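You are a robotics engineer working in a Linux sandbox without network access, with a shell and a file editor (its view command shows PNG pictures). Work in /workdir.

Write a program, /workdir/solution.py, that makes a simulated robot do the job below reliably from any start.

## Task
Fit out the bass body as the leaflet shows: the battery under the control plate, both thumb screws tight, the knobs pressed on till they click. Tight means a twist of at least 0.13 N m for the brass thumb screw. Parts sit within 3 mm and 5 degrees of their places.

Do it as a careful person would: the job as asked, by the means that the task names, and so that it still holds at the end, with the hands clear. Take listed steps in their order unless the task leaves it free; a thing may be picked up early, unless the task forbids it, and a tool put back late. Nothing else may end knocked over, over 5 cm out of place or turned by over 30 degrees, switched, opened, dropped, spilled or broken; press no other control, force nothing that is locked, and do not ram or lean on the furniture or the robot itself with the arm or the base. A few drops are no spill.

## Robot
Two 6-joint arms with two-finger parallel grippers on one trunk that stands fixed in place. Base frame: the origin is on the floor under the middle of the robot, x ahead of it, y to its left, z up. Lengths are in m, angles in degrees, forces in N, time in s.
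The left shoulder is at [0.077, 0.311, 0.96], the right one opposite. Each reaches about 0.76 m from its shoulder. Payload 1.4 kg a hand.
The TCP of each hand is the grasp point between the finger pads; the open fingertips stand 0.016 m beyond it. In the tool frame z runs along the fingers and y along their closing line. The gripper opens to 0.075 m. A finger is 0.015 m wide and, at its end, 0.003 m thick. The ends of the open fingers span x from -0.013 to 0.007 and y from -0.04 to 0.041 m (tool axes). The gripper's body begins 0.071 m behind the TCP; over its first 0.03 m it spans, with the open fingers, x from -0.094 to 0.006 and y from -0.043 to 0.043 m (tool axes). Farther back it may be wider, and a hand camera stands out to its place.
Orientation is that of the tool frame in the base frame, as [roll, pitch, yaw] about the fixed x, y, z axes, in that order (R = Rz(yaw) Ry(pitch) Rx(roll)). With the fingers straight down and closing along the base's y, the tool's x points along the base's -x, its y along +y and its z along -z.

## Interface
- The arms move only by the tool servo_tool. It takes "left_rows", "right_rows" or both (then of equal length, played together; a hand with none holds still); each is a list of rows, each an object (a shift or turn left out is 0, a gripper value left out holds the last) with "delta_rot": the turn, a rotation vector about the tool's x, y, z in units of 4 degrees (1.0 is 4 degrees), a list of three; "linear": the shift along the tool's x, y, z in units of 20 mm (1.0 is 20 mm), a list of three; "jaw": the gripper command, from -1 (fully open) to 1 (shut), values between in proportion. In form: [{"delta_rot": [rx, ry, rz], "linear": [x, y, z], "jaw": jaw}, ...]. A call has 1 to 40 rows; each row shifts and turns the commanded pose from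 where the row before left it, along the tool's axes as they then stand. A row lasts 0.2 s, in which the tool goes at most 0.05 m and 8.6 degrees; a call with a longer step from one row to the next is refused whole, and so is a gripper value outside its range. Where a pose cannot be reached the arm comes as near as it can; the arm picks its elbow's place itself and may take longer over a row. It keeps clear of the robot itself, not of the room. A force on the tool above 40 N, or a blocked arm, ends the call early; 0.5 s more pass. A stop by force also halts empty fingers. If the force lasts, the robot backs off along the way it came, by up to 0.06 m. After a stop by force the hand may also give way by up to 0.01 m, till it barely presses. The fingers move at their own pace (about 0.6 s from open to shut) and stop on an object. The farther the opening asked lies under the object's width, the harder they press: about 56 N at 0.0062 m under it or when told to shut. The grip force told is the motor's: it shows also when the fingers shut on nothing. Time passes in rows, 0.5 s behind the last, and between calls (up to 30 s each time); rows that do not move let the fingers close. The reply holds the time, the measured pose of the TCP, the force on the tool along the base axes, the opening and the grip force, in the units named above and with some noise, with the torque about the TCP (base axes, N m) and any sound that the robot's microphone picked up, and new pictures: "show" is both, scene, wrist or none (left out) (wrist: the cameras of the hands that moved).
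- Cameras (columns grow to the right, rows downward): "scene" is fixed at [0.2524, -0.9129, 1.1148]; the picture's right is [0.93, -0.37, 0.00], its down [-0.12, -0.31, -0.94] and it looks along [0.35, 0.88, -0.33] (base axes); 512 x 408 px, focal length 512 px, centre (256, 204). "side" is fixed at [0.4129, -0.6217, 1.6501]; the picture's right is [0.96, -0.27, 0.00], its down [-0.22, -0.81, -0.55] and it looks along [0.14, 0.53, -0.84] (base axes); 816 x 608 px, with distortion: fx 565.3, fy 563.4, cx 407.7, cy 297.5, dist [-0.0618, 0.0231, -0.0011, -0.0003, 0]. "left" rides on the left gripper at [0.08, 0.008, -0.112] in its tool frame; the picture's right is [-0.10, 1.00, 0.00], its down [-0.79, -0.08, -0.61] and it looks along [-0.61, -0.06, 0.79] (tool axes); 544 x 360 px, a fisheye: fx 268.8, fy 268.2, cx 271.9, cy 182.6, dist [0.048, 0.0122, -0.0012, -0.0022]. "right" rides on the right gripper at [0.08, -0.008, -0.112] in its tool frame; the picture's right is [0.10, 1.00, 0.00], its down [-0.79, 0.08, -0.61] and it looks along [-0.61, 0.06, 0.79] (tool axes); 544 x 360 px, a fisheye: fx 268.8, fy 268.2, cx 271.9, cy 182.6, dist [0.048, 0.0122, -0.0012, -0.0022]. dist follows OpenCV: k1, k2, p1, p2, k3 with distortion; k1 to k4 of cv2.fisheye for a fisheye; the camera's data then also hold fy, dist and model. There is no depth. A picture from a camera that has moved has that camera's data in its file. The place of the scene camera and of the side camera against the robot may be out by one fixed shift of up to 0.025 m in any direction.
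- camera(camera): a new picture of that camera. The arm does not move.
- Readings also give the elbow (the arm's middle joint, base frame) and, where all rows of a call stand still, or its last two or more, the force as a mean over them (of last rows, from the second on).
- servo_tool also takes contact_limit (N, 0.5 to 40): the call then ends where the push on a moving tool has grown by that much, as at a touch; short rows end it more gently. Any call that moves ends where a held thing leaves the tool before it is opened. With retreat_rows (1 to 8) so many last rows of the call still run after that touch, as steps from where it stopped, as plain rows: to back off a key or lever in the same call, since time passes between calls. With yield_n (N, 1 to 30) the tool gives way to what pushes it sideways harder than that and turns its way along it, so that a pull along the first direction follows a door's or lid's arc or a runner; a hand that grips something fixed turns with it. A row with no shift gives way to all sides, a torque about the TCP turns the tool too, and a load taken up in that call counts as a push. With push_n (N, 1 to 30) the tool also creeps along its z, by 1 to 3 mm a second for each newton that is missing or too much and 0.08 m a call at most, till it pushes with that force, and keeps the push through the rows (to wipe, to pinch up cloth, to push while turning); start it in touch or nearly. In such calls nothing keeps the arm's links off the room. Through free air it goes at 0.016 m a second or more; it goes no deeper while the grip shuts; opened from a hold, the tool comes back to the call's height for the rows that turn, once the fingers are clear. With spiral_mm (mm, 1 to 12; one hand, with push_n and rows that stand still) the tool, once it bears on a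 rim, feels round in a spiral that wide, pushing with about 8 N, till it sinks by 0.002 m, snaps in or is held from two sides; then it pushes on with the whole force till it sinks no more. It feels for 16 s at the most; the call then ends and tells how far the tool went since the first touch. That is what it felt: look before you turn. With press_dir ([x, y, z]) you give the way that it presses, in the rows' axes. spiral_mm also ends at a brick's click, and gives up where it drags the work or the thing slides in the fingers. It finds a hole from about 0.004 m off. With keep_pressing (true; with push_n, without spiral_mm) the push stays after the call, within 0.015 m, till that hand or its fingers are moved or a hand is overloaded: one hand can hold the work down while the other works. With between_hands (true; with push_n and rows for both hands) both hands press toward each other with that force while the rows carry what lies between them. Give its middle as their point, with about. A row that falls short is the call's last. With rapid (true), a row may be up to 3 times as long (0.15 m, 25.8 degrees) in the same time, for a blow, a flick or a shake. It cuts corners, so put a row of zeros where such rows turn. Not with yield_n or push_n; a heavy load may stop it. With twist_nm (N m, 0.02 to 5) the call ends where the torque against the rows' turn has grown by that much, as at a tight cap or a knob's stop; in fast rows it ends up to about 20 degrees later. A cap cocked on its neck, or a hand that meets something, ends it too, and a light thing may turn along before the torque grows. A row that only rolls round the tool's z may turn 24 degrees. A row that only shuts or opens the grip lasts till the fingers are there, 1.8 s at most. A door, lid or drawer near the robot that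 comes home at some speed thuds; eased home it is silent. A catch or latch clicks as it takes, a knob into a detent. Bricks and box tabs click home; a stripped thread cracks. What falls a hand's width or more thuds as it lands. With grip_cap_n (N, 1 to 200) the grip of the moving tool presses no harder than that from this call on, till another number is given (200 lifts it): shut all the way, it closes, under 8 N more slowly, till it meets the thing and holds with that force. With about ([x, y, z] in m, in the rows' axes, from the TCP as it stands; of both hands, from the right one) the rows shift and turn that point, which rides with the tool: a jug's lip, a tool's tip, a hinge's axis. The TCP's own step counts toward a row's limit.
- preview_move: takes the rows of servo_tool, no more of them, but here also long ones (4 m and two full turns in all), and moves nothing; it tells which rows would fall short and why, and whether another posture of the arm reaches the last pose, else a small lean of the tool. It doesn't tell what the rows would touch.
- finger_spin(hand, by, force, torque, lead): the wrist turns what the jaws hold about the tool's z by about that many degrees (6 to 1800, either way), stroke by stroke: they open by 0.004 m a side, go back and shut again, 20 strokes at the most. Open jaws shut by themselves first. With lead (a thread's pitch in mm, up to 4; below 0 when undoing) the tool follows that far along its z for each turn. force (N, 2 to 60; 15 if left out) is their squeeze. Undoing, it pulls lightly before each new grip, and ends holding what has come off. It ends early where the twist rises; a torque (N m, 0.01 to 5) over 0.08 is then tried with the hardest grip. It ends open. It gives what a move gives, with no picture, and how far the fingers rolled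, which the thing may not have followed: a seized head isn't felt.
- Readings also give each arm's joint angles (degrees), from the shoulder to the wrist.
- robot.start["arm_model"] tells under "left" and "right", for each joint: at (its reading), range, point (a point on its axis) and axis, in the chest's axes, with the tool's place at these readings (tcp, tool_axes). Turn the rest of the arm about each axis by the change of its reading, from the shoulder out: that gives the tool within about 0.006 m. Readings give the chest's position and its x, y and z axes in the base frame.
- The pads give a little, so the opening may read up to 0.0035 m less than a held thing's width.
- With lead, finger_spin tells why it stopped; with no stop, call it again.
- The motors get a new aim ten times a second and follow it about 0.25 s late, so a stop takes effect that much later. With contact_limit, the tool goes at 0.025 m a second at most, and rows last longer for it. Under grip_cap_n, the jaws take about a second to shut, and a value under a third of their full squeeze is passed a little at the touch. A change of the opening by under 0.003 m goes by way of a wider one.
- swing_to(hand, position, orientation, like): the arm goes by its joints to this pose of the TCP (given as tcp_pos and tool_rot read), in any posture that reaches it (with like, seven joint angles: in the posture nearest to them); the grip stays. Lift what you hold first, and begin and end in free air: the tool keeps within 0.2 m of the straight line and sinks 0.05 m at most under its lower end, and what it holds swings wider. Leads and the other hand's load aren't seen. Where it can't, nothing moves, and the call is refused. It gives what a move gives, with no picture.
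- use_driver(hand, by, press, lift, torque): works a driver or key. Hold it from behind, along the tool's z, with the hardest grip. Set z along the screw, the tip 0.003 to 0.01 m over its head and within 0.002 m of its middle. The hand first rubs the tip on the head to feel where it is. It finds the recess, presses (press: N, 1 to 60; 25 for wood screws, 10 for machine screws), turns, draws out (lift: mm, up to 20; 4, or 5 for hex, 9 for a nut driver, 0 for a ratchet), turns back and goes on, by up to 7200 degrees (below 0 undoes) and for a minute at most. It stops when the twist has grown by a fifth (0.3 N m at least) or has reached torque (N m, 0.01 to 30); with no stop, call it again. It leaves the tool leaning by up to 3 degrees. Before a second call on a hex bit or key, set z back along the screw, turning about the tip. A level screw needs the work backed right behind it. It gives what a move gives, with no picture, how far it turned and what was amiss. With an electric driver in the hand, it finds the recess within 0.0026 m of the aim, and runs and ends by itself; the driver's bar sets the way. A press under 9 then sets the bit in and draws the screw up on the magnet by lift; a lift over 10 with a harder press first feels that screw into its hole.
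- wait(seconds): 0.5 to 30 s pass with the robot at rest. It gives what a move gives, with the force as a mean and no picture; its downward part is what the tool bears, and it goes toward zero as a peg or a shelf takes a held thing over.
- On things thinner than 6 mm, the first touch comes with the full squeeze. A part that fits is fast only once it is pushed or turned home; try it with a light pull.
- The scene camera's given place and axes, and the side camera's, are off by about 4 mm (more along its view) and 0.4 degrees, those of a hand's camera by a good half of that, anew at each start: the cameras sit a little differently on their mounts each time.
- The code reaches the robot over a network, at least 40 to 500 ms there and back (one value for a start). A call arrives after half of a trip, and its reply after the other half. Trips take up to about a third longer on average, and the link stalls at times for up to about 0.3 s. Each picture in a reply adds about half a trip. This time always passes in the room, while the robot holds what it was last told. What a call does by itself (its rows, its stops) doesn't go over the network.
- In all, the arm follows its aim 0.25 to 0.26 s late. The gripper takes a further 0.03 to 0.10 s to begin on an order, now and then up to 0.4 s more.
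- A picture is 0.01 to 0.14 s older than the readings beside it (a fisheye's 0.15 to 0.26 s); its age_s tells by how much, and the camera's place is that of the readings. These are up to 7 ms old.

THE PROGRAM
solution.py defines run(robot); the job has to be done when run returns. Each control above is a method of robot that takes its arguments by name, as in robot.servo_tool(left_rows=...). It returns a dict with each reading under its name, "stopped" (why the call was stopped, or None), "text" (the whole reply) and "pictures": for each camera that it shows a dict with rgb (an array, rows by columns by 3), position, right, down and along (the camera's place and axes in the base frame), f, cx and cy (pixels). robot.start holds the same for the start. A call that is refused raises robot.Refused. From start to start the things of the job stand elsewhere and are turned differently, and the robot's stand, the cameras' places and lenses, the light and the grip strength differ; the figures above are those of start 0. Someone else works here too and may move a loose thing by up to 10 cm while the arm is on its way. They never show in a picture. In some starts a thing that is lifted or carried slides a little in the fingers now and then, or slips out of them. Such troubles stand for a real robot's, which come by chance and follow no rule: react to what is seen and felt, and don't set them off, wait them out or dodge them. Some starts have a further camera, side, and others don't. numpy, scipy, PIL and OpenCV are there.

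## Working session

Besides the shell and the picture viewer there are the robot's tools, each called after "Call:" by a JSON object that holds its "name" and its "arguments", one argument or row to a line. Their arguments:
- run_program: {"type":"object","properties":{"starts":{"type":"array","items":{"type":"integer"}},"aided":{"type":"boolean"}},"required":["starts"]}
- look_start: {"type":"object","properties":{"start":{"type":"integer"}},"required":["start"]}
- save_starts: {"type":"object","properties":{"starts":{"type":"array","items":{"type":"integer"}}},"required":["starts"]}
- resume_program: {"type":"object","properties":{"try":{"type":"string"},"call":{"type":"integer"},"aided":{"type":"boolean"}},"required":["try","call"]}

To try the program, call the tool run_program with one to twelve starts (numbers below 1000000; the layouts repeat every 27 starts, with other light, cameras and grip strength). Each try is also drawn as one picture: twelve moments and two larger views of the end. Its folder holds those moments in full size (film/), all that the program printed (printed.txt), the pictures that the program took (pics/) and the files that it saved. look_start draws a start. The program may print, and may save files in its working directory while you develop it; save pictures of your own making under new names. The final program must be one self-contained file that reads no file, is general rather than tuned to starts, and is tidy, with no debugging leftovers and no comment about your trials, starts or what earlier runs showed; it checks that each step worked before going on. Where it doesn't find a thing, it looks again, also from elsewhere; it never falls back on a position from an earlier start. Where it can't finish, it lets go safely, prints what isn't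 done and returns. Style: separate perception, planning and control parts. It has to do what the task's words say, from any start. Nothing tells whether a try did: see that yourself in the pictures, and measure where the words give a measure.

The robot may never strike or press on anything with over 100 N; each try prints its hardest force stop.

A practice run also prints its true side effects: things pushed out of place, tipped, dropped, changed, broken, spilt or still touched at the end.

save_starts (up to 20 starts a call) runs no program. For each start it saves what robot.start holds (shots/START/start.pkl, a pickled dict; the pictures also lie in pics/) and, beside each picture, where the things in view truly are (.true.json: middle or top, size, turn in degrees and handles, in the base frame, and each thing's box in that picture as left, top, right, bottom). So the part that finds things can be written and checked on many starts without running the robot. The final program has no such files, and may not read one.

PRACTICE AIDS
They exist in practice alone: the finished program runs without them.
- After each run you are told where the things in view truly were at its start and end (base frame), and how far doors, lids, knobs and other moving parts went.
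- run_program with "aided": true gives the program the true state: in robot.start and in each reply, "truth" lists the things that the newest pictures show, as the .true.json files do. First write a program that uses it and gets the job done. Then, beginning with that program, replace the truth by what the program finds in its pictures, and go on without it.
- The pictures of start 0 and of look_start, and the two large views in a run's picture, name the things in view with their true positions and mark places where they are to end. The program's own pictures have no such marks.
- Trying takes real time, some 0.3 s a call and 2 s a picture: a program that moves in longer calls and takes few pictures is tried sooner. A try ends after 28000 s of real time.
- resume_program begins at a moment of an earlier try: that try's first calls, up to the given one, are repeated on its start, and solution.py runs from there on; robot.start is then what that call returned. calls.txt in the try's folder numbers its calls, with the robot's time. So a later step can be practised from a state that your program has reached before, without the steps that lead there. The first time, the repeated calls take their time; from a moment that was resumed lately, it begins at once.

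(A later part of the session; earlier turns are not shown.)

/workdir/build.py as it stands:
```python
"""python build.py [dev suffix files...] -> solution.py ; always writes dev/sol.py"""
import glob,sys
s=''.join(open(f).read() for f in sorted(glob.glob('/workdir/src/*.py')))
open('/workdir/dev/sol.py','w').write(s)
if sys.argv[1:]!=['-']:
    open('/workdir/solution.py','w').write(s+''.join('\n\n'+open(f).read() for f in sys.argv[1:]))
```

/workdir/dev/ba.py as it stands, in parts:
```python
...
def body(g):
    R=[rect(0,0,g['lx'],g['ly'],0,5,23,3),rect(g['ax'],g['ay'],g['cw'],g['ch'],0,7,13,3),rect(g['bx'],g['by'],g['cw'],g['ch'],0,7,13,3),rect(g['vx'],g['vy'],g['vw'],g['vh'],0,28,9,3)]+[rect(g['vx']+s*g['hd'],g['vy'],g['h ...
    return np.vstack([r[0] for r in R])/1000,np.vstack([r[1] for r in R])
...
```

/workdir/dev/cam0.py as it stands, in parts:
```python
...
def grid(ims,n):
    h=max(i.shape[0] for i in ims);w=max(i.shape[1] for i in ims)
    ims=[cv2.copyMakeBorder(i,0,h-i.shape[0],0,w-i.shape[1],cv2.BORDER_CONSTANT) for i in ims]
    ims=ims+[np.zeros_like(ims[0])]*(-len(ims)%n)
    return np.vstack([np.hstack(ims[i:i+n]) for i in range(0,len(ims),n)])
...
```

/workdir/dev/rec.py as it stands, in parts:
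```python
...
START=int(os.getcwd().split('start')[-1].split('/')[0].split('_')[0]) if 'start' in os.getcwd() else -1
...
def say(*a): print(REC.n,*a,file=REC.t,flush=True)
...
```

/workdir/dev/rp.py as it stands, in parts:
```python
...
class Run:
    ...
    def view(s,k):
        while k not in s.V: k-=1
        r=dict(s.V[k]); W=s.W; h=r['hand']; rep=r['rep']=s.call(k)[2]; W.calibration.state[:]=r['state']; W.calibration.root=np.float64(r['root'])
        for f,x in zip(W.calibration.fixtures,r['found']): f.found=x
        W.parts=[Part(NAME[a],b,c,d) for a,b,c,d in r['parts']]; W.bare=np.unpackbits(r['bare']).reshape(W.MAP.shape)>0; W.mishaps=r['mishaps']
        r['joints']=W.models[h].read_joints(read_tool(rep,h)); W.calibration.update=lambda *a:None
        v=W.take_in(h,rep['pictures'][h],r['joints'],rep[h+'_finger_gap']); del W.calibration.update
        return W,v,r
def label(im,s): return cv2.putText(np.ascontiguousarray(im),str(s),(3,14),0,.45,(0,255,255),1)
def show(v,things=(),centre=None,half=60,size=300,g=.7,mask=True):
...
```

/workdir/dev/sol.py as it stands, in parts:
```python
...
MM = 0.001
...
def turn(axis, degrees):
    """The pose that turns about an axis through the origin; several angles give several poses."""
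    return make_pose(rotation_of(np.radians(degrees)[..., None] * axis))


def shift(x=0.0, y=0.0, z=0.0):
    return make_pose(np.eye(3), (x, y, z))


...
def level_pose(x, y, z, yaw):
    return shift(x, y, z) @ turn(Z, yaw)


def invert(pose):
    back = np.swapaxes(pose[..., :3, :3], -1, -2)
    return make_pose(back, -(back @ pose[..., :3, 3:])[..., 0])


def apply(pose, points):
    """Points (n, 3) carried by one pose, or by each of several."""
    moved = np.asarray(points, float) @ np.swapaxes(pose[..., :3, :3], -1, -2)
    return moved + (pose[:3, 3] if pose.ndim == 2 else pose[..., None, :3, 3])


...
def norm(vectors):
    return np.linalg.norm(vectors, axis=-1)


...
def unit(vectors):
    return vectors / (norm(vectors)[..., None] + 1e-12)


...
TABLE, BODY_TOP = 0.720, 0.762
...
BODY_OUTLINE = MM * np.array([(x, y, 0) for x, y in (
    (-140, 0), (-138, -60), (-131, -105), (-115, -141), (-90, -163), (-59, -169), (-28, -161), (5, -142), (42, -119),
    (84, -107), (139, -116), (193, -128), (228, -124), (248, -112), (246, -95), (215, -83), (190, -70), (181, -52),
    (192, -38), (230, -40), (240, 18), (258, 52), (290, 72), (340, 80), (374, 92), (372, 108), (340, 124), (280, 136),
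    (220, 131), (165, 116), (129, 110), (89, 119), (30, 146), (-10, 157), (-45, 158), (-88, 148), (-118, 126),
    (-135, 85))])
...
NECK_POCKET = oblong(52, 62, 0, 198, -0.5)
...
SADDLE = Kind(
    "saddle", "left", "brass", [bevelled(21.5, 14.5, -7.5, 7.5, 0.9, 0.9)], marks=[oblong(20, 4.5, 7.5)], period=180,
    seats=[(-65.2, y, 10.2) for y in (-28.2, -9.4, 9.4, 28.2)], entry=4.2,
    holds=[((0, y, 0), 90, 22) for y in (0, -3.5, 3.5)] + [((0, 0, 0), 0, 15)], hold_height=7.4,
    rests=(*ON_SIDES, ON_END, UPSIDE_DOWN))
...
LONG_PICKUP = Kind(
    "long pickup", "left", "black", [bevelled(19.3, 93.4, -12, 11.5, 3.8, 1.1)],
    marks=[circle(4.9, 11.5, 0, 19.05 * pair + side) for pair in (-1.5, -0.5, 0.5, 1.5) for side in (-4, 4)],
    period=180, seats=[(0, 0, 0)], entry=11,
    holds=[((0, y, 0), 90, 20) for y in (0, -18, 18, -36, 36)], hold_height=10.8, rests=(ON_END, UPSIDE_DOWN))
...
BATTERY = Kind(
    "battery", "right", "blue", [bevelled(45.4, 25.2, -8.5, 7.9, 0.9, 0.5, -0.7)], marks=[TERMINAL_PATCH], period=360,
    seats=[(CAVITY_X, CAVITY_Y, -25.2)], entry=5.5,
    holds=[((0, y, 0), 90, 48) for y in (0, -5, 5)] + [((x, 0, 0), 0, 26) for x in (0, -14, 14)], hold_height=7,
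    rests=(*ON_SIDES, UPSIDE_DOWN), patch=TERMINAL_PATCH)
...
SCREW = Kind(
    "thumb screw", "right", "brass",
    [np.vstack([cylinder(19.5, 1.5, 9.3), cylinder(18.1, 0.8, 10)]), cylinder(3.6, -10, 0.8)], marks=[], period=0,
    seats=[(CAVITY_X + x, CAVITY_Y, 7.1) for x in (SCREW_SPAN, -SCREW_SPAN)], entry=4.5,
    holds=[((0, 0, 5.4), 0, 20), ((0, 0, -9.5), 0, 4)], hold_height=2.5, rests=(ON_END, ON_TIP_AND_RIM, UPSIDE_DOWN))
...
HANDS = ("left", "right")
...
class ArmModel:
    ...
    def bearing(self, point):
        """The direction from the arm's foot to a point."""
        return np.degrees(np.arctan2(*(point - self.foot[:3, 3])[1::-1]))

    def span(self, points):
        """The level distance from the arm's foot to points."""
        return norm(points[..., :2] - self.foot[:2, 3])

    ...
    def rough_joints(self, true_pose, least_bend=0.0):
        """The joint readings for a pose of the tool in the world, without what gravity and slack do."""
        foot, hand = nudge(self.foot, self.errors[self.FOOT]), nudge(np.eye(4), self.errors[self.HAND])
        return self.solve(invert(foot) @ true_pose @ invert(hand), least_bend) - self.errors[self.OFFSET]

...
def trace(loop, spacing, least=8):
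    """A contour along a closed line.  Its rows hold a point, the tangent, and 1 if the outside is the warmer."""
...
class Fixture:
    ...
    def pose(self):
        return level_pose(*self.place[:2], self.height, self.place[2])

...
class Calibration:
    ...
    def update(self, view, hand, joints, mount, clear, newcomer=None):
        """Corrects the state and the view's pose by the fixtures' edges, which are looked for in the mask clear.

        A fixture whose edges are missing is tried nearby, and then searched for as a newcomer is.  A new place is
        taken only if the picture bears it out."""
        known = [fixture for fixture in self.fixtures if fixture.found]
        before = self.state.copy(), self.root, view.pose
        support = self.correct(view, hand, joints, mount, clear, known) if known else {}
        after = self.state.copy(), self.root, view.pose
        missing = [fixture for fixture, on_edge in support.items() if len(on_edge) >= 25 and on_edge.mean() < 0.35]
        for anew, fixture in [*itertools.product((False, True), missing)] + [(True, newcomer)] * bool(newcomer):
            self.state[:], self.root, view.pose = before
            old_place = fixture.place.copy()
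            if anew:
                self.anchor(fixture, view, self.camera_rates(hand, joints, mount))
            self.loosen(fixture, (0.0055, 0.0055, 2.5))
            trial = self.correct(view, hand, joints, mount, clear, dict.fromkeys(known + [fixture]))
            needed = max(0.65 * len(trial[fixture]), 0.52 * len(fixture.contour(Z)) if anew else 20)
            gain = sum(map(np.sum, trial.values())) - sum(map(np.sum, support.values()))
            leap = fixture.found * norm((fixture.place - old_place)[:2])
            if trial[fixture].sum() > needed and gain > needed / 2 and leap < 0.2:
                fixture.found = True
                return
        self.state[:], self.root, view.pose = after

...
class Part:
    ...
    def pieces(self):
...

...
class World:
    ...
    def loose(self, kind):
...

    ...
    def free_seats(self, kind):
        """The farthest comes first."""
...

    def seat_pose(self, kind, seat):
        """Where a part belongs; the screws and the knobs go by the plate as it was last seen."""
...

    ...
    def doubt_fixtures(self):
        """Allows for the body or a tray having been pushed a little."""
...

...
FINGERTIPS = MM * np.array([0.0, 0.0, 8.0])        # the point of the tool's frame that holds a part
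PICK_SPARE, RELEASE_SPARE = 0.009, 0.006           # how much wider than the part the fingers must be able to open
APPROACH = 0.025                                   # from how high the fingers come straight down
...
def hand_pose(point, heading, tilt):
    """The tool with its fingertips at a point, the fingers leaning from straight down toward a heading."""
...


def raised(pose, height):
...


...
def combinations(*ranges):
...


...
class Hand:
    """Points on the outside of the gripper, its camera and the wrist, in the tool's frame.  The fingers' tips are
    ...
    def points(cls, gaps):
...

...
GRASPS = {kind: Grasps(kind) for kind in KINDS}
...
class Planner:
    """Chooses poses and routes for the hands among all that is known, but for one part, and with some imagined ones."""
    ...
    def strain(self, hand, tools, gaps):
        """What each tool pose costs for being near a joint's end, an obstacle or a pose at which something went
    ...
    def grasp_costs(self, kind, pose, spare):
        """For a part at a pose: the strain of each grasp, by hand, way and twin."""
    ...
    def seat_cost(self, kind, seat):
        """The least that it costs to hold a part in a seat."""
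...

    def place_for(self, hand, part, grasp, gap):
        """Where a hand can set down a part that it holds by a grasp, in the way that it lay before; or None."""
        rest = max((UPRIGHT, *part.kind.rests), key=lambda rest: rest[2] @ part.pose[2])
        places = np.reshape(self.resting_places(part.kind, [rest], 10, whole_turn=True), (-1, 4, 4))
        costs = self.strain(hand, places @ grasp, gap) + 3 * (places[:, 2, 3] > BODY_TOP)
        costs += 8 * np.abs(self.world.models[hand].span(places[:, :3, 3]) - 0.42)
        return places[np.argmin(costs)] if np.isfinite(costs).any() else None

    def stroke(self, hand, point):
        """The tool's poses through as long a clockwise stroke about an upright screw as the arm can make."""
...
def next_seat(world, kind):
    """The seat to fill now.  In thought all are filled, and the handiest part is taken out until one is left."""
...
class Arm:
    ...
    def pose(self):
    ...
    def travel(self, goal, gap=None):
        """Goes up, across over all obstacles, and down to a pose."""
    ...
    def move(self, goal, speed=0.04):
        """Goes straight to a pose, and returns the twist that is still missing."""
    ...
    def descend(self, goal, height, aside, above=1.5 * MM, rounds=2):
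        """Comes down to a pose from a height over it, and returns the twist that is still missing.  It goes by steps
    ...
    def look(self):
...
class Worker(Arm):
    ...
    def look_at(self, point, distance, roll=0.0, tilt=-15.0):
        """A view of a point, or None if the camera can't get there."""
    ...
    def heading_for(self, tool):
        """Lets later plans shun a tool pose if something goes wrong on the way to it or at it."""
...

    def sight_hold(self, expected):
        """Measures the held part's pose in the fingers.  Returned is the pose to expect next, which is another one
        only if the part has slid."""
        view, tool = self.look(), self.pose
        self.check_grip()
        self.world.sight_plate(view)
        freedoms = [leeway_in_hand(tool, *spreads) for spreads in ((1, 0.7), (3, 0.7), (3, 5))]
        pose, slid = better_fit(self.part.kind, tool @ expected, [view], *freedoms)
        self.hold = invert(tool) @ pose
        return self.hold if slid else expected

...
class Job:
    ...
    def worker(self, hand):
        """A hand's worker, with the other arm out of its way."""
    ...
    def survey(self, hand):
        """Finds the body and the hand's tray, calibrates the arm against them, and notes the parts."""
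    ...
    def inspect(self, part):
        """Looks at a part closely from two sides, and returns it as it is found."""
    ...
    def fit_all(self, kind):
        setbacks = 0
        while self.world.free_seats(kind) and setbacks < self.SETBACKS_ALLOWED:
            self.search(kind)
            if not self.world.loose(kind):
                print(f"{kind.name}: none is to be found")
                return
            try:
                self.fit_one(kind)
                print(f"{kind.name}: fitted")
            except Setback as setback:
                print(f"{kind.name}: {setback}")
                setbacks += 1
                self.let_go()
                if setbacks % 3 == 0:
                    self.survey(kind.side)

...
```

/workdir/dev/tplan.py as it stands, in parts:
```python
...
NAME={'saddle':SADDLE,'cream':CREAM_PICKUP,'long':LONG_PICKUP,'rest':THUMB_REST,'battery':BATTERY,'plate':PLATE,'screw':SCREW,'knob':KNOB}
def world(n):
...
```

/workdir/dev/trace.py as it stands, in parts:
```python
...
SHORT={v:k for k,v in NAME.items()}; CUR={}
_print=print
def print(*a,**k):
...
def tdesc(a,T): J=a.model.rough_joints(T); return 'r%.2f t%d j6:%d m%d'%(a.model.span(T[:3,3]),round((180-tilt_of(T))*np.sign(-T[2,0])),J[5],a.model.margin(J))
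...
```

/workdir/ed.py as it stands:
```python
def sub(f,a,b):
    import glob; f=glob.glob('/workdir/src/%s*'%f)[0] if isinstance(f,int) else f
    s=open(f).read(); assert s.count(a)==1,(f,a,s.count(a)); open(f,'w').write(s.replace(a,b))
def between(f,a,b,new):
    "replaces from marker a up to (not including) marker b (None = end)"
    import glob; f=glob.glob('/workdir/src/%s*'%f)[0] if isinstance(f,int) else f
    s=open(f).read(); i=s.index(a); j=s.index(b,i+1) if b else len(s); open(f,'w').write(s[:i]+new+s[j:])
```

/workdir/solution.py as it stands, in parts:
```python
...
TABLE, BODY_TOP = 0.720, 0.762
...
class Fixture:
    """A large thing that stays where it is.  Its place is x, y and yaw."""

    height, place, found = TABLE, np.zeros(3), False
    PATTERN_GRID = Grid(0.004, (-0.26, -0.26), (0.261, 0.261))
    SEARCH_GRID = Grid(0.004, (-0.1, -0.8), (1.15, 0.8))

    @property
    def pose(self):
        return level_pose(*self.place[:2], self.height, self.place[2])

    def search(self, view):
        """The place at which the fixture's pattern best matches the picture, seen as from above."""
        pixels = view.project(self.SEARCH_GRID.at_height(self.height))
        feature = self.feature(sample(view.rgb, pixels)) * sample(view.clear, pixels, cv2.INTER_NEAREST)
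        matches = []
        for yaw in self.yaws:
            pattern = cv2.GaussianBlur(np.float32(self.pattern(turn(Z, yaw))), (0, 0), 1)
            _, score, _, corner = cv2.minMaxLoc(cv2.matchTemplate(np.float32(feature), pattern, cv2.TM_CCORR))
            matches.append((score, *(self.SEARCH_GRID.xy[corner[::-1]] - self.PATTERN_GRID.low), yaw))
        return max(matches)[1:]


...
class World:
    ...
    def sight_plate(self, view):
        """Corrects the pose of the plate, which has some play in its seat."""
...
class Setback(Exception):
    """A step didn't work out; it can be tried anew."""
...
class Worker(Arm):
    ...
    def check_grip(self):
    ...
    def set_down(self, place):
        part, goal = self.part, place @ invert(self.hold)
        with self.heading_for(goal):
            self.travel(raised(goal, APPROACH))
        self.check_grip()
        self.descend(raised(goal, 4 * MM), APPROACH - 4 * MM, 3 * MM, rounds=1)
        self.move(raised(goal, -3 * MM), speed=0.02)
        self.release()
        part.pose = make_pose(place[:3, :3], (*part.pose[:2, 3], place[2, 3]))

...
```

```bash
cd /workdir/dev; export OMP_NUM_THREADS=1; echo "14 no doubt"; python recal.py 015 14 700 | head -20; echo "14 doubt"; python recal.py 015 14 700 276:d 366:d | head -20; echo perturb;  python recal.py 015 13 500 60:0:12,5,2 150:1:-60,40,10 250:0:-70,-30,-8 330:2:8,0,0 400:0:5,0,0 | head -30
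```

```text
14 no doubt
155 left 148/157 70/74 28/88 | 154/157 70/74 32/89 | 154/157 71/74 73/74 [-0.  0.  0. -0. -0. -0.  0.  0.  0.]
159 left 80/87 61/72 16/79 | 80/87 60/72 25/76 | 81/87 62/72 60/74 [-0.   0.   0.  -0.   0.   0.   0.   0.1  0. ]
268 left 0/0 12/25 0/28 | 0/0 12/25 0/28 | 0/0 12/25 14/32 [ 0. -0. -0.  0. -0. -0. -0. -0. -0.]
357 right 0/0 0/0 9/26 | 0/0 0/0 18/28 | 0/0 0/0 39/175 [0.  0.  0.  0.  0.  0.  0.1 0.1 0. ]
410 right 0/0 0/0 7/105 | 0/0 0/0 108/109 [ -0.    0.   -0.    0.    0.   -0.  -10.9  -1.5  -2.5]
101 looks [ 427.8 -100.8   -0.3  491.8  177.9   -0.2  477.7 -399.6   -2.5]
14 doubt
155 left 148/157 70/74 28/88 | 154/157 70/74 32/89 | 154/157 71/74 73/74 [-0.  0.  0. -0. -0. -0.  0.  0.  0.]
159 left 80/87 61/72 16/79 | 80/87 60/72 25/76 | 81/87 62/72 60/74 [-0.   0.   0.  -0.   0.   0.   0.   0.1  0. ]
268 left 0/0 12/25 0/28 | 0/0 12/25 0/28 | 0/0 12/25 14/32 [ 0. -0. -0.  0. -0. -0. -0. -0. -0.]
287 left 28/34 121/123 52/84 [ 0.1  0.4 -0.   0.4 -0.5 -0.1  0.  -2.1  0.2]
357 right 0/0 0/0 9/26 | 0/0 0/0 19/28 | 0/0 0/0 38/175 [0.  0.1 0.  0.  0.  0.  0.2 0.2 0.1]
410 right 0/0 0/0 108/109 [ -0.   -0.   -0.    0.    0.    0.  -10.8  -1.   -2.5]
101 looks [ 427.9 -100.5   -0.3  492.   177.9   -0.3  478.  -399.4   -2.4]
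perturb
60 perturb ['0', '12,5,2']
73 left 29/169 0/0 48/58 | 161/164 0/0 46/58 [-12.2  -4.6  -1.9  -0.   -0.   -0.   -0.1  -0.    0. ]
121 left 87/97 37/51 6/25 | 87/97 37/52 7/27 | 87/97 37/51 32/59 [ 0.  0. -0. -0. -0.  0.  0.  0.  0.]
150 perturb ['1', '-60,40,10']
199 left 60/66 2/123 70/99 | 60/66 0/123 70/99 | 60/66 104/104 70/99 [ -0.1   0.1   0.   59.2 -38.6 -10.   -0.1   0.1   0. ]
250 perturb ['0', '-70,-30,-8']
253 left 6/107 118/121 49/72 | 11/108 118/121 48/72 | 13/98 118/121 49/72 [ 0.1 -0.2 -0.   0.2 -0.2  0.  -0.1 -0.2 -0. ]
266 left 3/82 0/0 19/24 | 10/99 0/0 19/24 | 16/17 0/0 18/24 [ 0.  -0.1 -0.   0.1 -0.1 -0.  -0.1 -0.1 -0. ]
276 left 1/40 0/0 19/24 | 6/67 0/0 18/24 | 42/54 0/0 19/24 [ 0.  -0.1 -0.   0.1 -0.1 -0.  -0.1 -0.1 -0. ]
310 left 0/52 66/90 17/39 | 1/56 66/90 16/39 | 44/189 70/90 17/39 [-0.  -0.1 -0.   0.1 -0.3 -0.  -0.1 -0.1 -0. ]
325 left 0/52 69/94 22/36 | 2/55 68/94 21/36 | 36/175 69/94 22/36 [-0.  -0.  -0.   0.  -0.2 -0.  -0.  -0.  -0. ]
329 right 1/63 0/0 67/68 | 11/60 0/0 67/68 | 9/95 0/0 67/68 [-0.3 -0.3 -0.  -0.1 -0.3 -0.  -0.6 -0.3 -0. ]
330 perturb ['2', '8,0,0']
331 right 10/104 54/74 101/130 | 24/88 54/74 100/130 | 8/108 54/74 101/130 [-0.1  0.1  0.  -0.1  0.1  0.  -0.   0.1 -0. ]
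352 left 5/116 0/0 52/91 | 13/125 0/0 54/95 | 8/118 0/0 54/95 [-0.   0.1  0.  -0.1  0.1  0.   0.1  0.2  0. ]
362 left 7/114 0/0 54/127 | 9/109 0/0 52/126 | 22/164 0/0 50/126 [ 0.1 -0.1 -0.   0.1 -0.1 -0.  -0.  -0.1 -0. ]
368 right 0/30 47/60 63/83 | 5/34 47/60 63/83 | 15/176 47/60 62/83 [-0.1  0.1  0.  -0.2  0.1  0.   0.   0.1 -0. ]
378 right 2/75 15/20 0/0 | 12/74 15/20 0/0 | 15/25 15/20 0/0 [-0.1  0.3  0.  -0.3  0.3  0.   0.1  0.3  0. ]
385 right 1/80 20/25 0/0 | 17/77 19/24 0/0 | 14/30 20/25 0/0 [ 0.  -0.1 -0.   0.2 -0.1 -0.  -0.1 -0.1 -0. ]
397 right 2/78 19/25 0/0 | 15/71 19/25 0/0 | 18/32 19/25 0/0 [-0.   0.1  0.  -0.   0.   0.   0.   0.1  0. ]
400 perturb ['0', '5,0,0']
409 right 6/81 14/23 0/0 | 7/75 18/23 0/0 | 5/31 18/23 0/0 [-0.1  0.2  0.  -0.1  0.2  0.   0.1  0.2  0. ]
416 right 3/80 19/24 0/0 | 8/74 19/24 0/0 | 19/29 19/24 0/0 [-0.  0.  0. -0.  0.  0.  0.  0.  0.]
431 right 7/92 29/36 0/0 | 7/92 29/36 0/0 | 0/0 29/36 0/0 [ 0. -0. -0.  0. -0. -0. -0. -0. -0.]
446 right 2/43 68/85 71/77 | 5/53 68/85 71/77 | 5/18 67/85 71/77 [ 0.  -0.2 -0.   0.1 -0.3 -0.  -0.1 -0.3 -0. ]
453 right 2/50 69/81 76/79 | 6/56 69/81 74/79 | 8/24 69/81 74/79 [-0.   0.1  0.  -0.1  0.1  0.   0.   0.1  0. ]
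468 right 1/43 71/83 75/79 | 4/57 71/83 75/79 | 9/24 71/83 75/79 [ 0.  -0.  -0.   0.  -0.  -0.  -0.  -0.1 -0. ]
79 looks [ 372.1   87.4   -6.4  489.2  386.1    0.5  502.8 -190.7    0.5]
```

```bash
cd /workdir && cat > /tmp/e3.py <<'EOF'
from ed import *
sub(35,"height, place, found = TABLE, np.zeros(3), False","height, place, found, missing = TABLE, np.zeros(3), False, False")
sub(35,'''        missing = [fixture for fixture, on_edge in support.items() if len(on_edge) >= 25 and on_edge.mean() < 0.35]
''','''        for fixture, on_edge in support.items():
            if len(on_edge) >= 25:
                fixture.missing = on_edge.mean() < 0.35
        missing = [fixture for fixture in known if fixture.missing]
''')
sub(35,"fixture.found = True\n","fixture.found, fixture.missing = True, False\n")
sub(65,'''        self.check_grip()
        self.world.sight_plate(view)
''','''        self.check_grip()
        if self.world.body.missing:
            raise Setback("the body isn't where it was")
        self.world.sight_plate(view)
''')
sub(70,"if setbacks % 3 == 0:","if setbacks % 3 == 0 or self.world.body.missing:")
EOF
PYTHONPATH=. python /tmp/e3.py && python build.py dev/rec.py dev/trace.py && python -m pyflakes solution.py 2>&1 | head; cd dev; python recal.py 015 13 300 | head -20
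```

```text
python3.13: No module named pyflakes
121 left 87/97 38/52 6/25 | 87/97 38/52 7/27 | 87/97 38/52 33/59 [ 0.  0.  0. -0. -0.  0.  0.  0.  0.]
56 looks [ 437.4  117.7    1.7  490.1  385.9    0.5  495.8 -190.4    0.6]
```

```bash
cd /workdir/dev && cat > /tmp/n.py <<'EOF'
from rp import *
ims=[]
for s in (2,20):
    R=Run('015',s); c=[]
    for k,r in R.V.items():
        if k<10: continue
        B=level_pose(*r['state'][-9:-7],BODY_TOP,r['state'][-7]); p=apply(B,MM*np.array([205,-10,0])); q=apply(invert(r['pose']),p)
        if q[2]>0 and abs(q[0]/q[2])<.7 and -.6<q[1]/q[2]<.1 and not r['held']: c.append((norm(q),k,r['hand']))
    for h in HANDS:
        d,k,_=min(x for x in c if x[2]==h); W,v,r=R.view(k)
        ims.append(label(show(v,[apply(W.body.pose,trace(NECK_POCKET,.01)[:,:3]),apply(W.body.pose,BODY_OUTLINE)],apply(W.body.pose,MM*np.array([205,-20,0])),90,480,mask=False),f'{s}:{k}'))
wr('a',grid(ims,2))
EOF
PYTHONPATH=. python /tmp/n.py
```

```text
Traceback (most recent call last):
  File "/tmp/n.py", line 1, in <module>
    from rp import *
  File "/workdir/dev/rp.py", line 2, in <module>
    from fing import *; import sys,os
    ^^^^^^^^^^^^^^^^^^
  File "/workdir/dev/fing.py", line 1, in <module>
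    from sol import *; from cam0 import wr,up,grid; import pickle,glob
    ^^^^^^^^^^^^^^^^^
  File "/workdir/dev/sol.py", line 13, in <module>
    import cv2
ModuleNotFoundError: No module named 'cv2'
```

View /workdir/v/a.png

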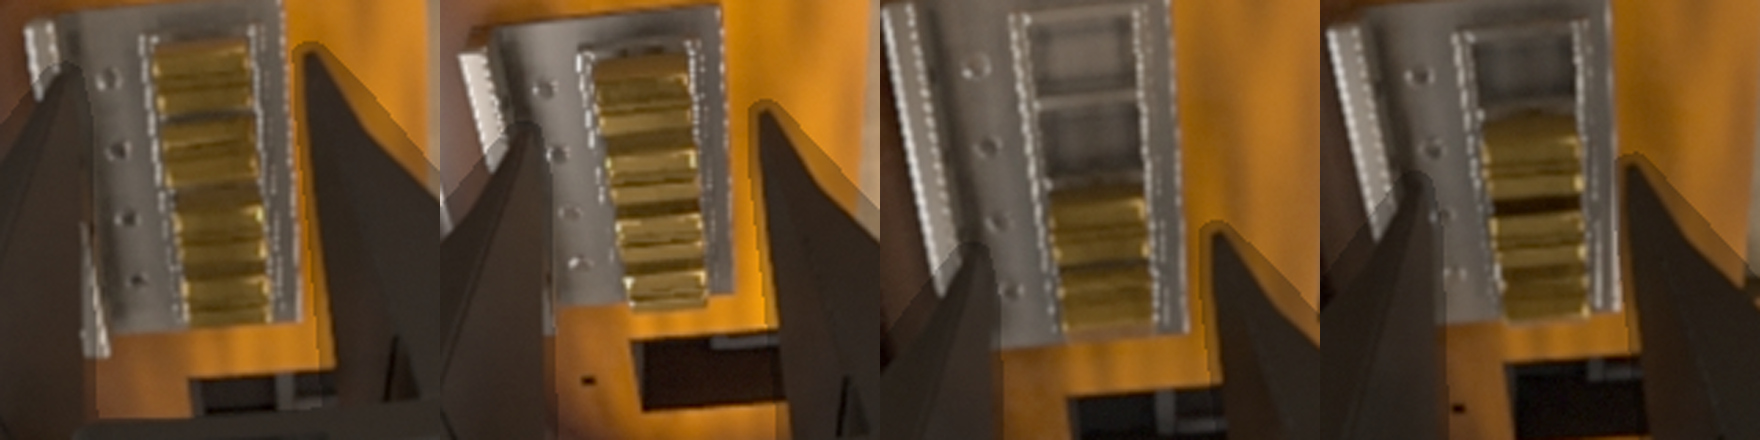

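```bash
cd /workdir/dev && cp /tmp/n.py n.py && python n.py
```

```text
Traceback (most recent call last):
  File "/workdir/dev/n.py", line 4, in <module>
    R=Run('015',s); c=[]
  File "/workdir/dev/rp.py", line 15, in __init__
    if not os.path.exists(s.d+'idx.pk'): pickle.dump([p for p,_ in stream(s.d+'log.pk')],open(s.d+'idx.pk','wb'))
                                                                   ~~~~~~^^^^^^^^^^^^^^
  File "/workdir/dev/rp.py", line 7, in stream
    f=open(f,'rb')
FileNotFoundError: [Errno 2] No such file or directory: '/workdir/runs/015_start2/log.pk'
```

View /workdir/v/a.png

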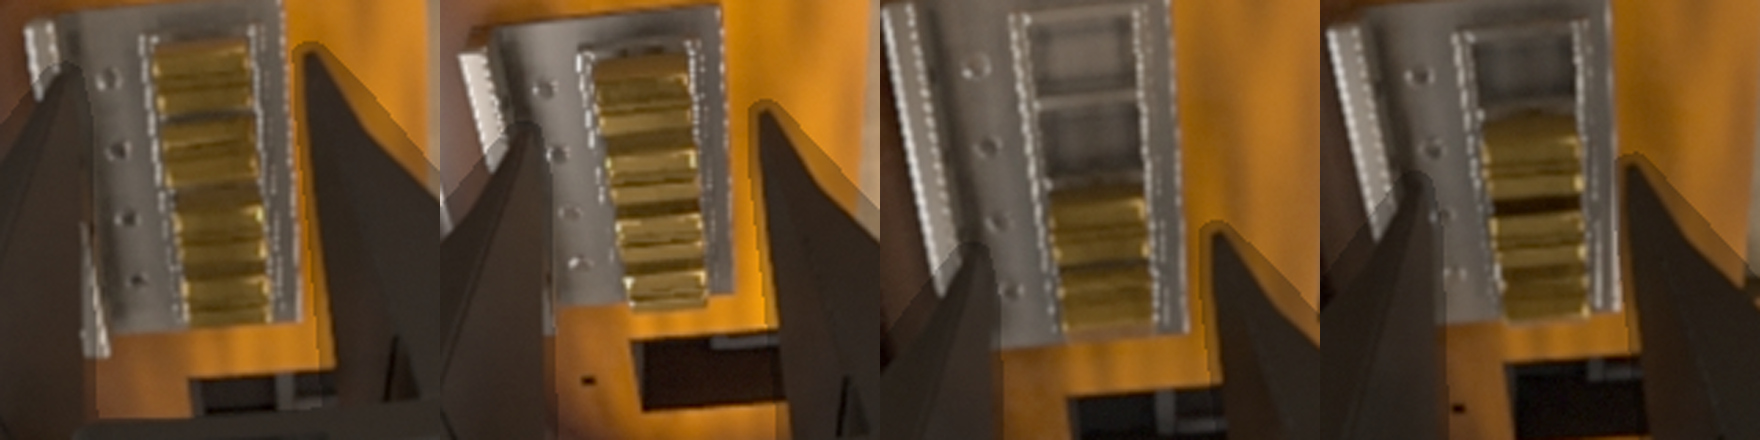

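```bash
cd /workdir/dev && sed -i 's/for s in (2,20)/for s in (3,20)/' n.py && python n.py && ls -la ../v/a.png
```

```text
Traceback (most recent call last):
  File "/workdir/dev/n.py", line 10, in <module>
    d,k,_=min(x for x in c if x[2]==h); W,v,r=R.view(k)
          ~~~^^^^^^^^^^^^^^^^^^^^^^^^^
ValueError: min() iterable argument is empty
```

```bash
cd /workdir/dev && sed -i 's/abs(q\[0\]\/q\[2\])<.7 and -.6<q\[1\]\/q\[2\]<.1/abs(q[0]\/q[2])<1.1 and -.65<q[1]\/q[2]<.3/' n.py && python n.py && ls -la ../v/a.png
```

```text
-rw-r--r-- 1 agent agent 829298 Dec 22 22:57 ../v/a.png
```

View /workdir/v/a.png

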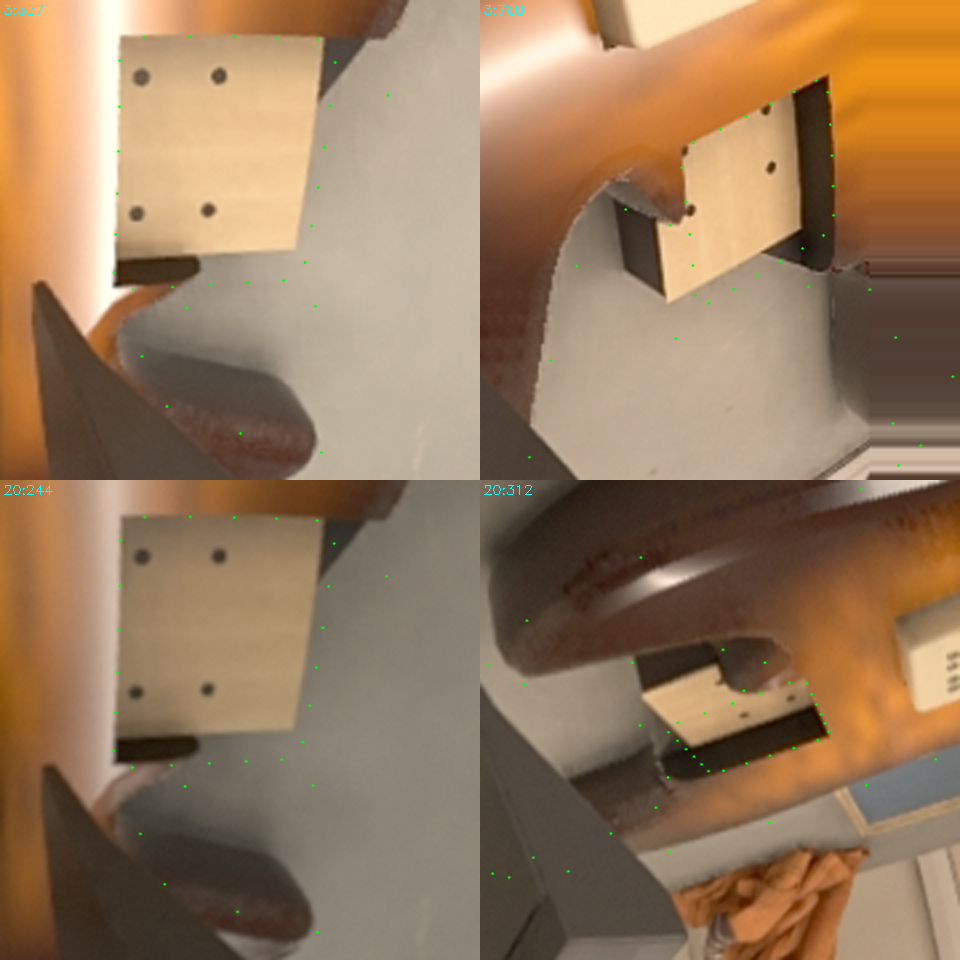

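```bash
cd /workdir && cat > dev/n.py <<'EOF'
from tplan import *
for d in (0,.06,.09,.11,.13,.15,.17):
    W=world(4); W.body.place[0]-=d; P=Planner(W); t=time.time()
    print(d,*[k+str(np.round([P.seat_cost(v,s) for s in range(len(v.seats))],1).tolist()) for k,v in NAME.items()],[[len(x) if (x:=P.stroke(h,W.seat_pose(SCREW,s)[:3,3]+.007*Z)) is not None else 0 for h in HANDS] for s in (0,1)],'%.1fs'%(time.time()-t))
for n in (0,2,13,14,22):
    W=world(n); P=Planner(W); print(n,*[k+str(np.round([P.seat_cost(v,s) for s in range(len(v.seats))],1).tolist()) for k,v in NAME.items()])
EOF
cd dev; python n.py
```

```text
0 saddle[2.6, 1.5, 1.5, 1.4] cream[0.2, 0.3] long[inf] rest[0.3] battery[inf] plate[0.8] screw[0.5, 1.8] knob[0.6, 0.8, 1.1] [[17, 17], [0, 0]] 0.3s
0.06 saddle[1.3, 1.3, 1.2, 1.2] cream[0.0, 0.0] long[0.7] rest[0.0] battery[inf] plate[0.6] screw[0.3, 0.9] knob[0.4, 0.6, 0.7] [[21, 19], [11, 9]] 0.4s
0.09 saddle[1.2, 1.2, 1.1, 1.1] cream[0.0, 0.0] long[0.4] rest[0.0] battery[7.0] plate[0.5] screw[0.0, 0.7] knob[0.3, 0.5, 0.6] [[31, 23], [13, 13]] 0.4s
0.11 saddle[1.1, 1.1, 1.0, 1.0] cream[0.0, 0.0] long[0.2] rest[0.0] battery[3.0] plate[0.4] screw[0.0, 0.7] knob[0.3, 0.4, 0.5] [[31, 31], [15, 15]] 0.5s
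0.13 saddle[1.1, 1.0, 1.0, 0.9] cream[0.0, 0.0] long[0.1] rest[0.0] battery[2.9] plate[0.3] screw[0.0, 0.6] knob[0.0, 0.3, 0.5] [[31, 31], [15, 17]] 0.5s
0.15 saddle[1.0, 0.9, 0.9, 0.3] cream[0.0, 0.0] long[0.0] rest[0.0] battery[2.3] plate[0.2] screw[0.0, 0.5] knob[0.0, 0.3, 0.4] [[31, 31], [17, 17]] 0.5s
0.17 saddle[0.9, 0.3, 0.2, 0.1] cream[0.0, 0.0] long[0.0] rest[0.0] battery[2.3] plate[0.0] screw[0.0, 0.5] knob[0.0, 0.0, 0.3] [[31, 31], [19, 19]] 0.5s
0 saddle[0.0, 0.0, 0.0, 0.0] cream[0.7, 0.4] long[0.1] rest[0.2] battery[2.3] plate[0.0] screw[0.3, 0.0] knob[0.0, 0.0, 0.0]
2 saddle[0.0, 0.0, 0.0, 0.0] cream[0.1, 0.0] long[0.0] rest[0.0] battery[2.3] plate[0.0] screw[0.0, 0.0] knob[0.0, 0.0, 0.0]
13 saddle[0.0, 0.0, 0.0, 0.0] cream[0.4, 0.1] long[0.0] rest[0.0] battery[2.3] plate[0.0] screw[0.0, 0.0] knob[0.0, 0.0, 0.0]
14 saddle[0.0, 0.0, 0.0, 0.0] cream[0.3, 0.2] long[0.0] rest[0.3] battery[2.3] plate[0.0] screw[0.0, 0.0] knob[0.0, 0.0, 0.0]
22 saddle[0.0, 0.0, 0.0, 0.0] cream[0.7, 0.7] long[0.0] rest[0.4] battery[2.3] plate[0.0] screw[0.0, 0.0] knob[0.0, 0.0, 0.0]
```

```bash
cd /workdir && cat > dev/n.py <<'EOF'
from tplan import *
def table(P,kind,seat,W):
    G=GRASPS[kind]; c=(2*P.grasp_costs(kind,W.seat_pose(kind,seat),RELEASE_SPARE).min(2)+G.costs).min(0); D={}
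    for i in np.flatnonzero(c<c.min()+3):
        p=np.round(apply(G.poses[i,0],FINGERTIPS)*1000); D.setdefault((int(G.widths[i]*1000),*map(int,p)),[]).append('%d:%.1f'%(round(np.degrees(np.arctan2(-G.poses[i,0,2,0],-G.poses[i,0,2,2]))),c[i]))
    for k,v in D.items(): print('  ',k,*v)
W=world(13); table(Planner(W),BATTERY,0,W)
print('saddle'); table(Planner(W,imagined=[Part(SADDLE,W.seat_pose(SADDLE,s)) for s in (0,1,2)]),SADDLE,3,W)
for n,d in ((13,0),(0,0),(4,.11),(4,.13),(4,.15),(4,.17)):
    W=world(n); W.body.place[0]-=d; o=[]
    while W.free_seats(SADDLE):
        s=next_seat(W,SADDLE); o.append((s,round(float(Planner(W).seat_cost(SADDLE,s)),1))); W.parts.append(Part(SADDLE,W.seat_pose(SADDLE,s),0,s))
    print(n,d,o)
EOF
cd dev; python n.py | cut -c1-220
```

```text
   (48, 0, 0, 9) 12:3.8 18:2.3 24:4.0 30:4.1 18:2.3 24:2.4 30:4.1
   (48, 0, 0, 11) 18:4.1 24:4.2 18:4.1 24:4.2
   (48, 0, -5, 9) 0:4.0 6:2.4 12:4.1 30:4.4 36:4.5
   (48, 0, -5, 11) 6:4.2
   (48, 0, 5, 9) 30:4.4 36:2.9 0:3.9 6:4.0 12:2.5
   (48, 0, 5, 11) 36:4.7 42:4.8 6:4.2 12:4.3
saddle
   (22, 0, 0, 9) 18:4.3 24:4.0 42:4.3
   (22, 0, -4, 7) 12:3.4
   (22, 0, -4, 9) 0:3.8 6:3.9 12:4.0 30:4.3 36:4.4 48:3.0 54:3.1
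   (22, 0, -3, 9) 18:4.1 24:4.2 42:4.5
   (22, 0, -4, 11) 6:4.1 36:4.6 48:4.8 54:4.9
   (22, 0, -3, 11) 42:4.7
   (22, 0, 4, 7) -6:3.2 0:4.1 6:5.4
   (22, 0, 3, 9) -42:2.9 -24:2.7 -18:2.9
   (22, 0, 4, 9) -36:2.8 -30:2.7 -12:3.2 -6:3.8 0:4.7 18:3.5 24:2.6 30:2.7 36:2.8 42:2.9 48:4.6
   (22, 0, 3, 11) -42:4.7 -24:4.5 -18:4.7
   (22, 0, 4, 11) -36:4.6 -30:4.5 -12:5.0 -6:5.6 18:5.4 24:4.4 30:4.5 36:4.6 42:4.7 48:4.8 54:4.9
13 0 [(3, 0.0), (2, 1.6), (1, 1.6), (0, 1.6)]
0 0 [(3, 0.0), (2, 1.6), (1, 1.6), (0, 1.6)]
4 0.11 [(0, 1.1), (1, 3.0), (2, 3.0), (3, 3.0)]
4 0.13 [(3, 0.9), (2, 2.8), (1, 2.8), (0, 2.9)]
4 0.15 [(3, 0.3), (2, 2.6), (1, 2.7), (0, 2.7)]
4 0.17 [(3, 0.1), (2, 1.8), (1, 2.5), (0, 2.6)]
```

```bash
cd /workdir && cat > e4.py <<'EOF'
from ed import *
sub(50,'''    def place_for(self''','''    def push(self, point, way, rolls=range(-105, 106, 15)):
        """The hand and the pose in which its shut fingers end at a point and can best go on along a way, or None."""
        headings, tilts, rolls = combinations(range(-90, 91, 10), range(-40, 76, 5), rolls)
        choices = []
        for hand, model in self.world.models.items():
            tools = hand_pose(point, model.bearing(point) + headings, tilts) @ turn(Z, rolls)
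            tips = apply(tools, Hand.points(0.0)[Hand.TIPS])
            tools[:, :3, 3] += point - tips.mean(1, where=tips[..., 2:] < tips[..., 2:].min(1, keepdims=True) + MM)
            costs = self.strain(hand, raised(tools, 3 * MM), 0.0) + np.abs(tilts) / 20
            costs += self.strain(hand, shift(*way) @ raised(tools, APPROACH), 0.0)
            choices += [(costs.min(), hand, tools[np.argmin(costs)])] * bool(np.isfinite(costs.min()))
        return min(choices)[1:] if choices else None

    def place_for(self''')
sub(65,'''    def sight_hold(self''','''    def push(self, tool, way, press):
        """Sets the shut fingers down at a pose, presses by aiming that much lower, and draws them along a way."""
        with self.heading_for(tool):
            self.travel(raised(tool, APPROACH), 0.0)
            self.look()
            self.descend(raised(tool, 3 * MM), APPROACH, 2 * MM)
            for share in np.linspace(0, 1, 2 + int(norm(way) / 0.02)):
                missing = self.move(shift(*(share * way)) @ raised(tool, -press), speed=0.025)
                self.trim = np.clip(self.trim + 0.6 * missing * (1, 1, 0, 0, 0, 0), -0.05, 0.05)
            self.trim = np.zeros(6)
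            self.move(shift(*(-3 * MM * unit(way))) @ raised(self.pose, 5 * MM))
            self.move(raised(self.pose, APPROACH + 5 * MM))
        self.world.doubt_fixtures()

    def sight_hold(self''')
EOF
python e4.py; cat > dev/x1.py <<'EOF'
def tru(w,name,near):
    c=[t for t in w.reply.get('truth') or [] if name in t['name']]
    if not c: return None
    t=min(c,key=lambda t:norm(np.subtract(t['centre'],near))); return np.array(t['centre'])*1000,t['yaw'],t['tilt']
def xrun(j):
    W=j.world; lay,var=START%27,START//27
    if lay==4:
        j.survey('right'); j.survey('left')
        for pt,way in (((124.25,-12,-9),-.15*X),((184,-5,-9),.155*X)):
            hand,tool=Planner(W).push(apply(W.body.pose,MM*np.array(pt)),way); w=j.worker(hand); say('PUSH',hand,tdesc(w,tool),tool[:3,1]*100)
            w.look_at(W.body.pose[:3,3],.3); a=tru(w,'body',0*X)
            try: w.push(tool,way,(.003,.012,.025)[var%3])
            except Setback as s: print(s)
            W.body.place[:2]+=way[:2]; W.body.missing=True
            w.look_at(apply(W.body.pose,.04*X),.3); _print('body',a,'>',tru(w,'body',0*X),W.body.missing)
        return
    kind=LONG_PICKUP if lay==8 else SADDLE if var<3 else SCREW
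    j.survey(kind.side); m=W.models[kind.side]
    for rolls,press in [[((-90,90),.012),((-90,90),.03)],[((-45,45,-60,60),.012),((-45,45,-60,60),.03)],[((-105,105,-75,75),.05),((-90,90),.07)]][var%3]:
        try:
            p=j.inspect(max(W.loose(kind),key=lambda p:m.span(p.pose[:3,3]))); w=j.worker(kind.side); a=tru(w,SHORT[kind],p.pose[:3,3])
            out=unit((p.pose[:3,3]-m.foot[:3,3])*(1,1,0)); pt=np.r_[p.pieces[0].mean(0)[:2],p.pieces[0][:,2].max()]+.003*out
            hand,tool=Planner(W).push(pt,-.04*out,rolls); say('PUSH',hand,tdesc(w,tool),m.rough_joints(tool))
            w.push(tool,-.04*out,press); w.look_at(pt,.2); b=tru(w,SHORT[kind],p.pose[:3,3]); _print(SHORT[kind],rolls[0],press,a,'>',b)
            p.pose=shift(*(b[0]-a[0])*MM)@p.pose
        except Setback as s: print(s)
Job.run=xrun
EOF
python build.py dev/rec.py dev/trace.py dev/x1.py
```

```text
(no output)
```

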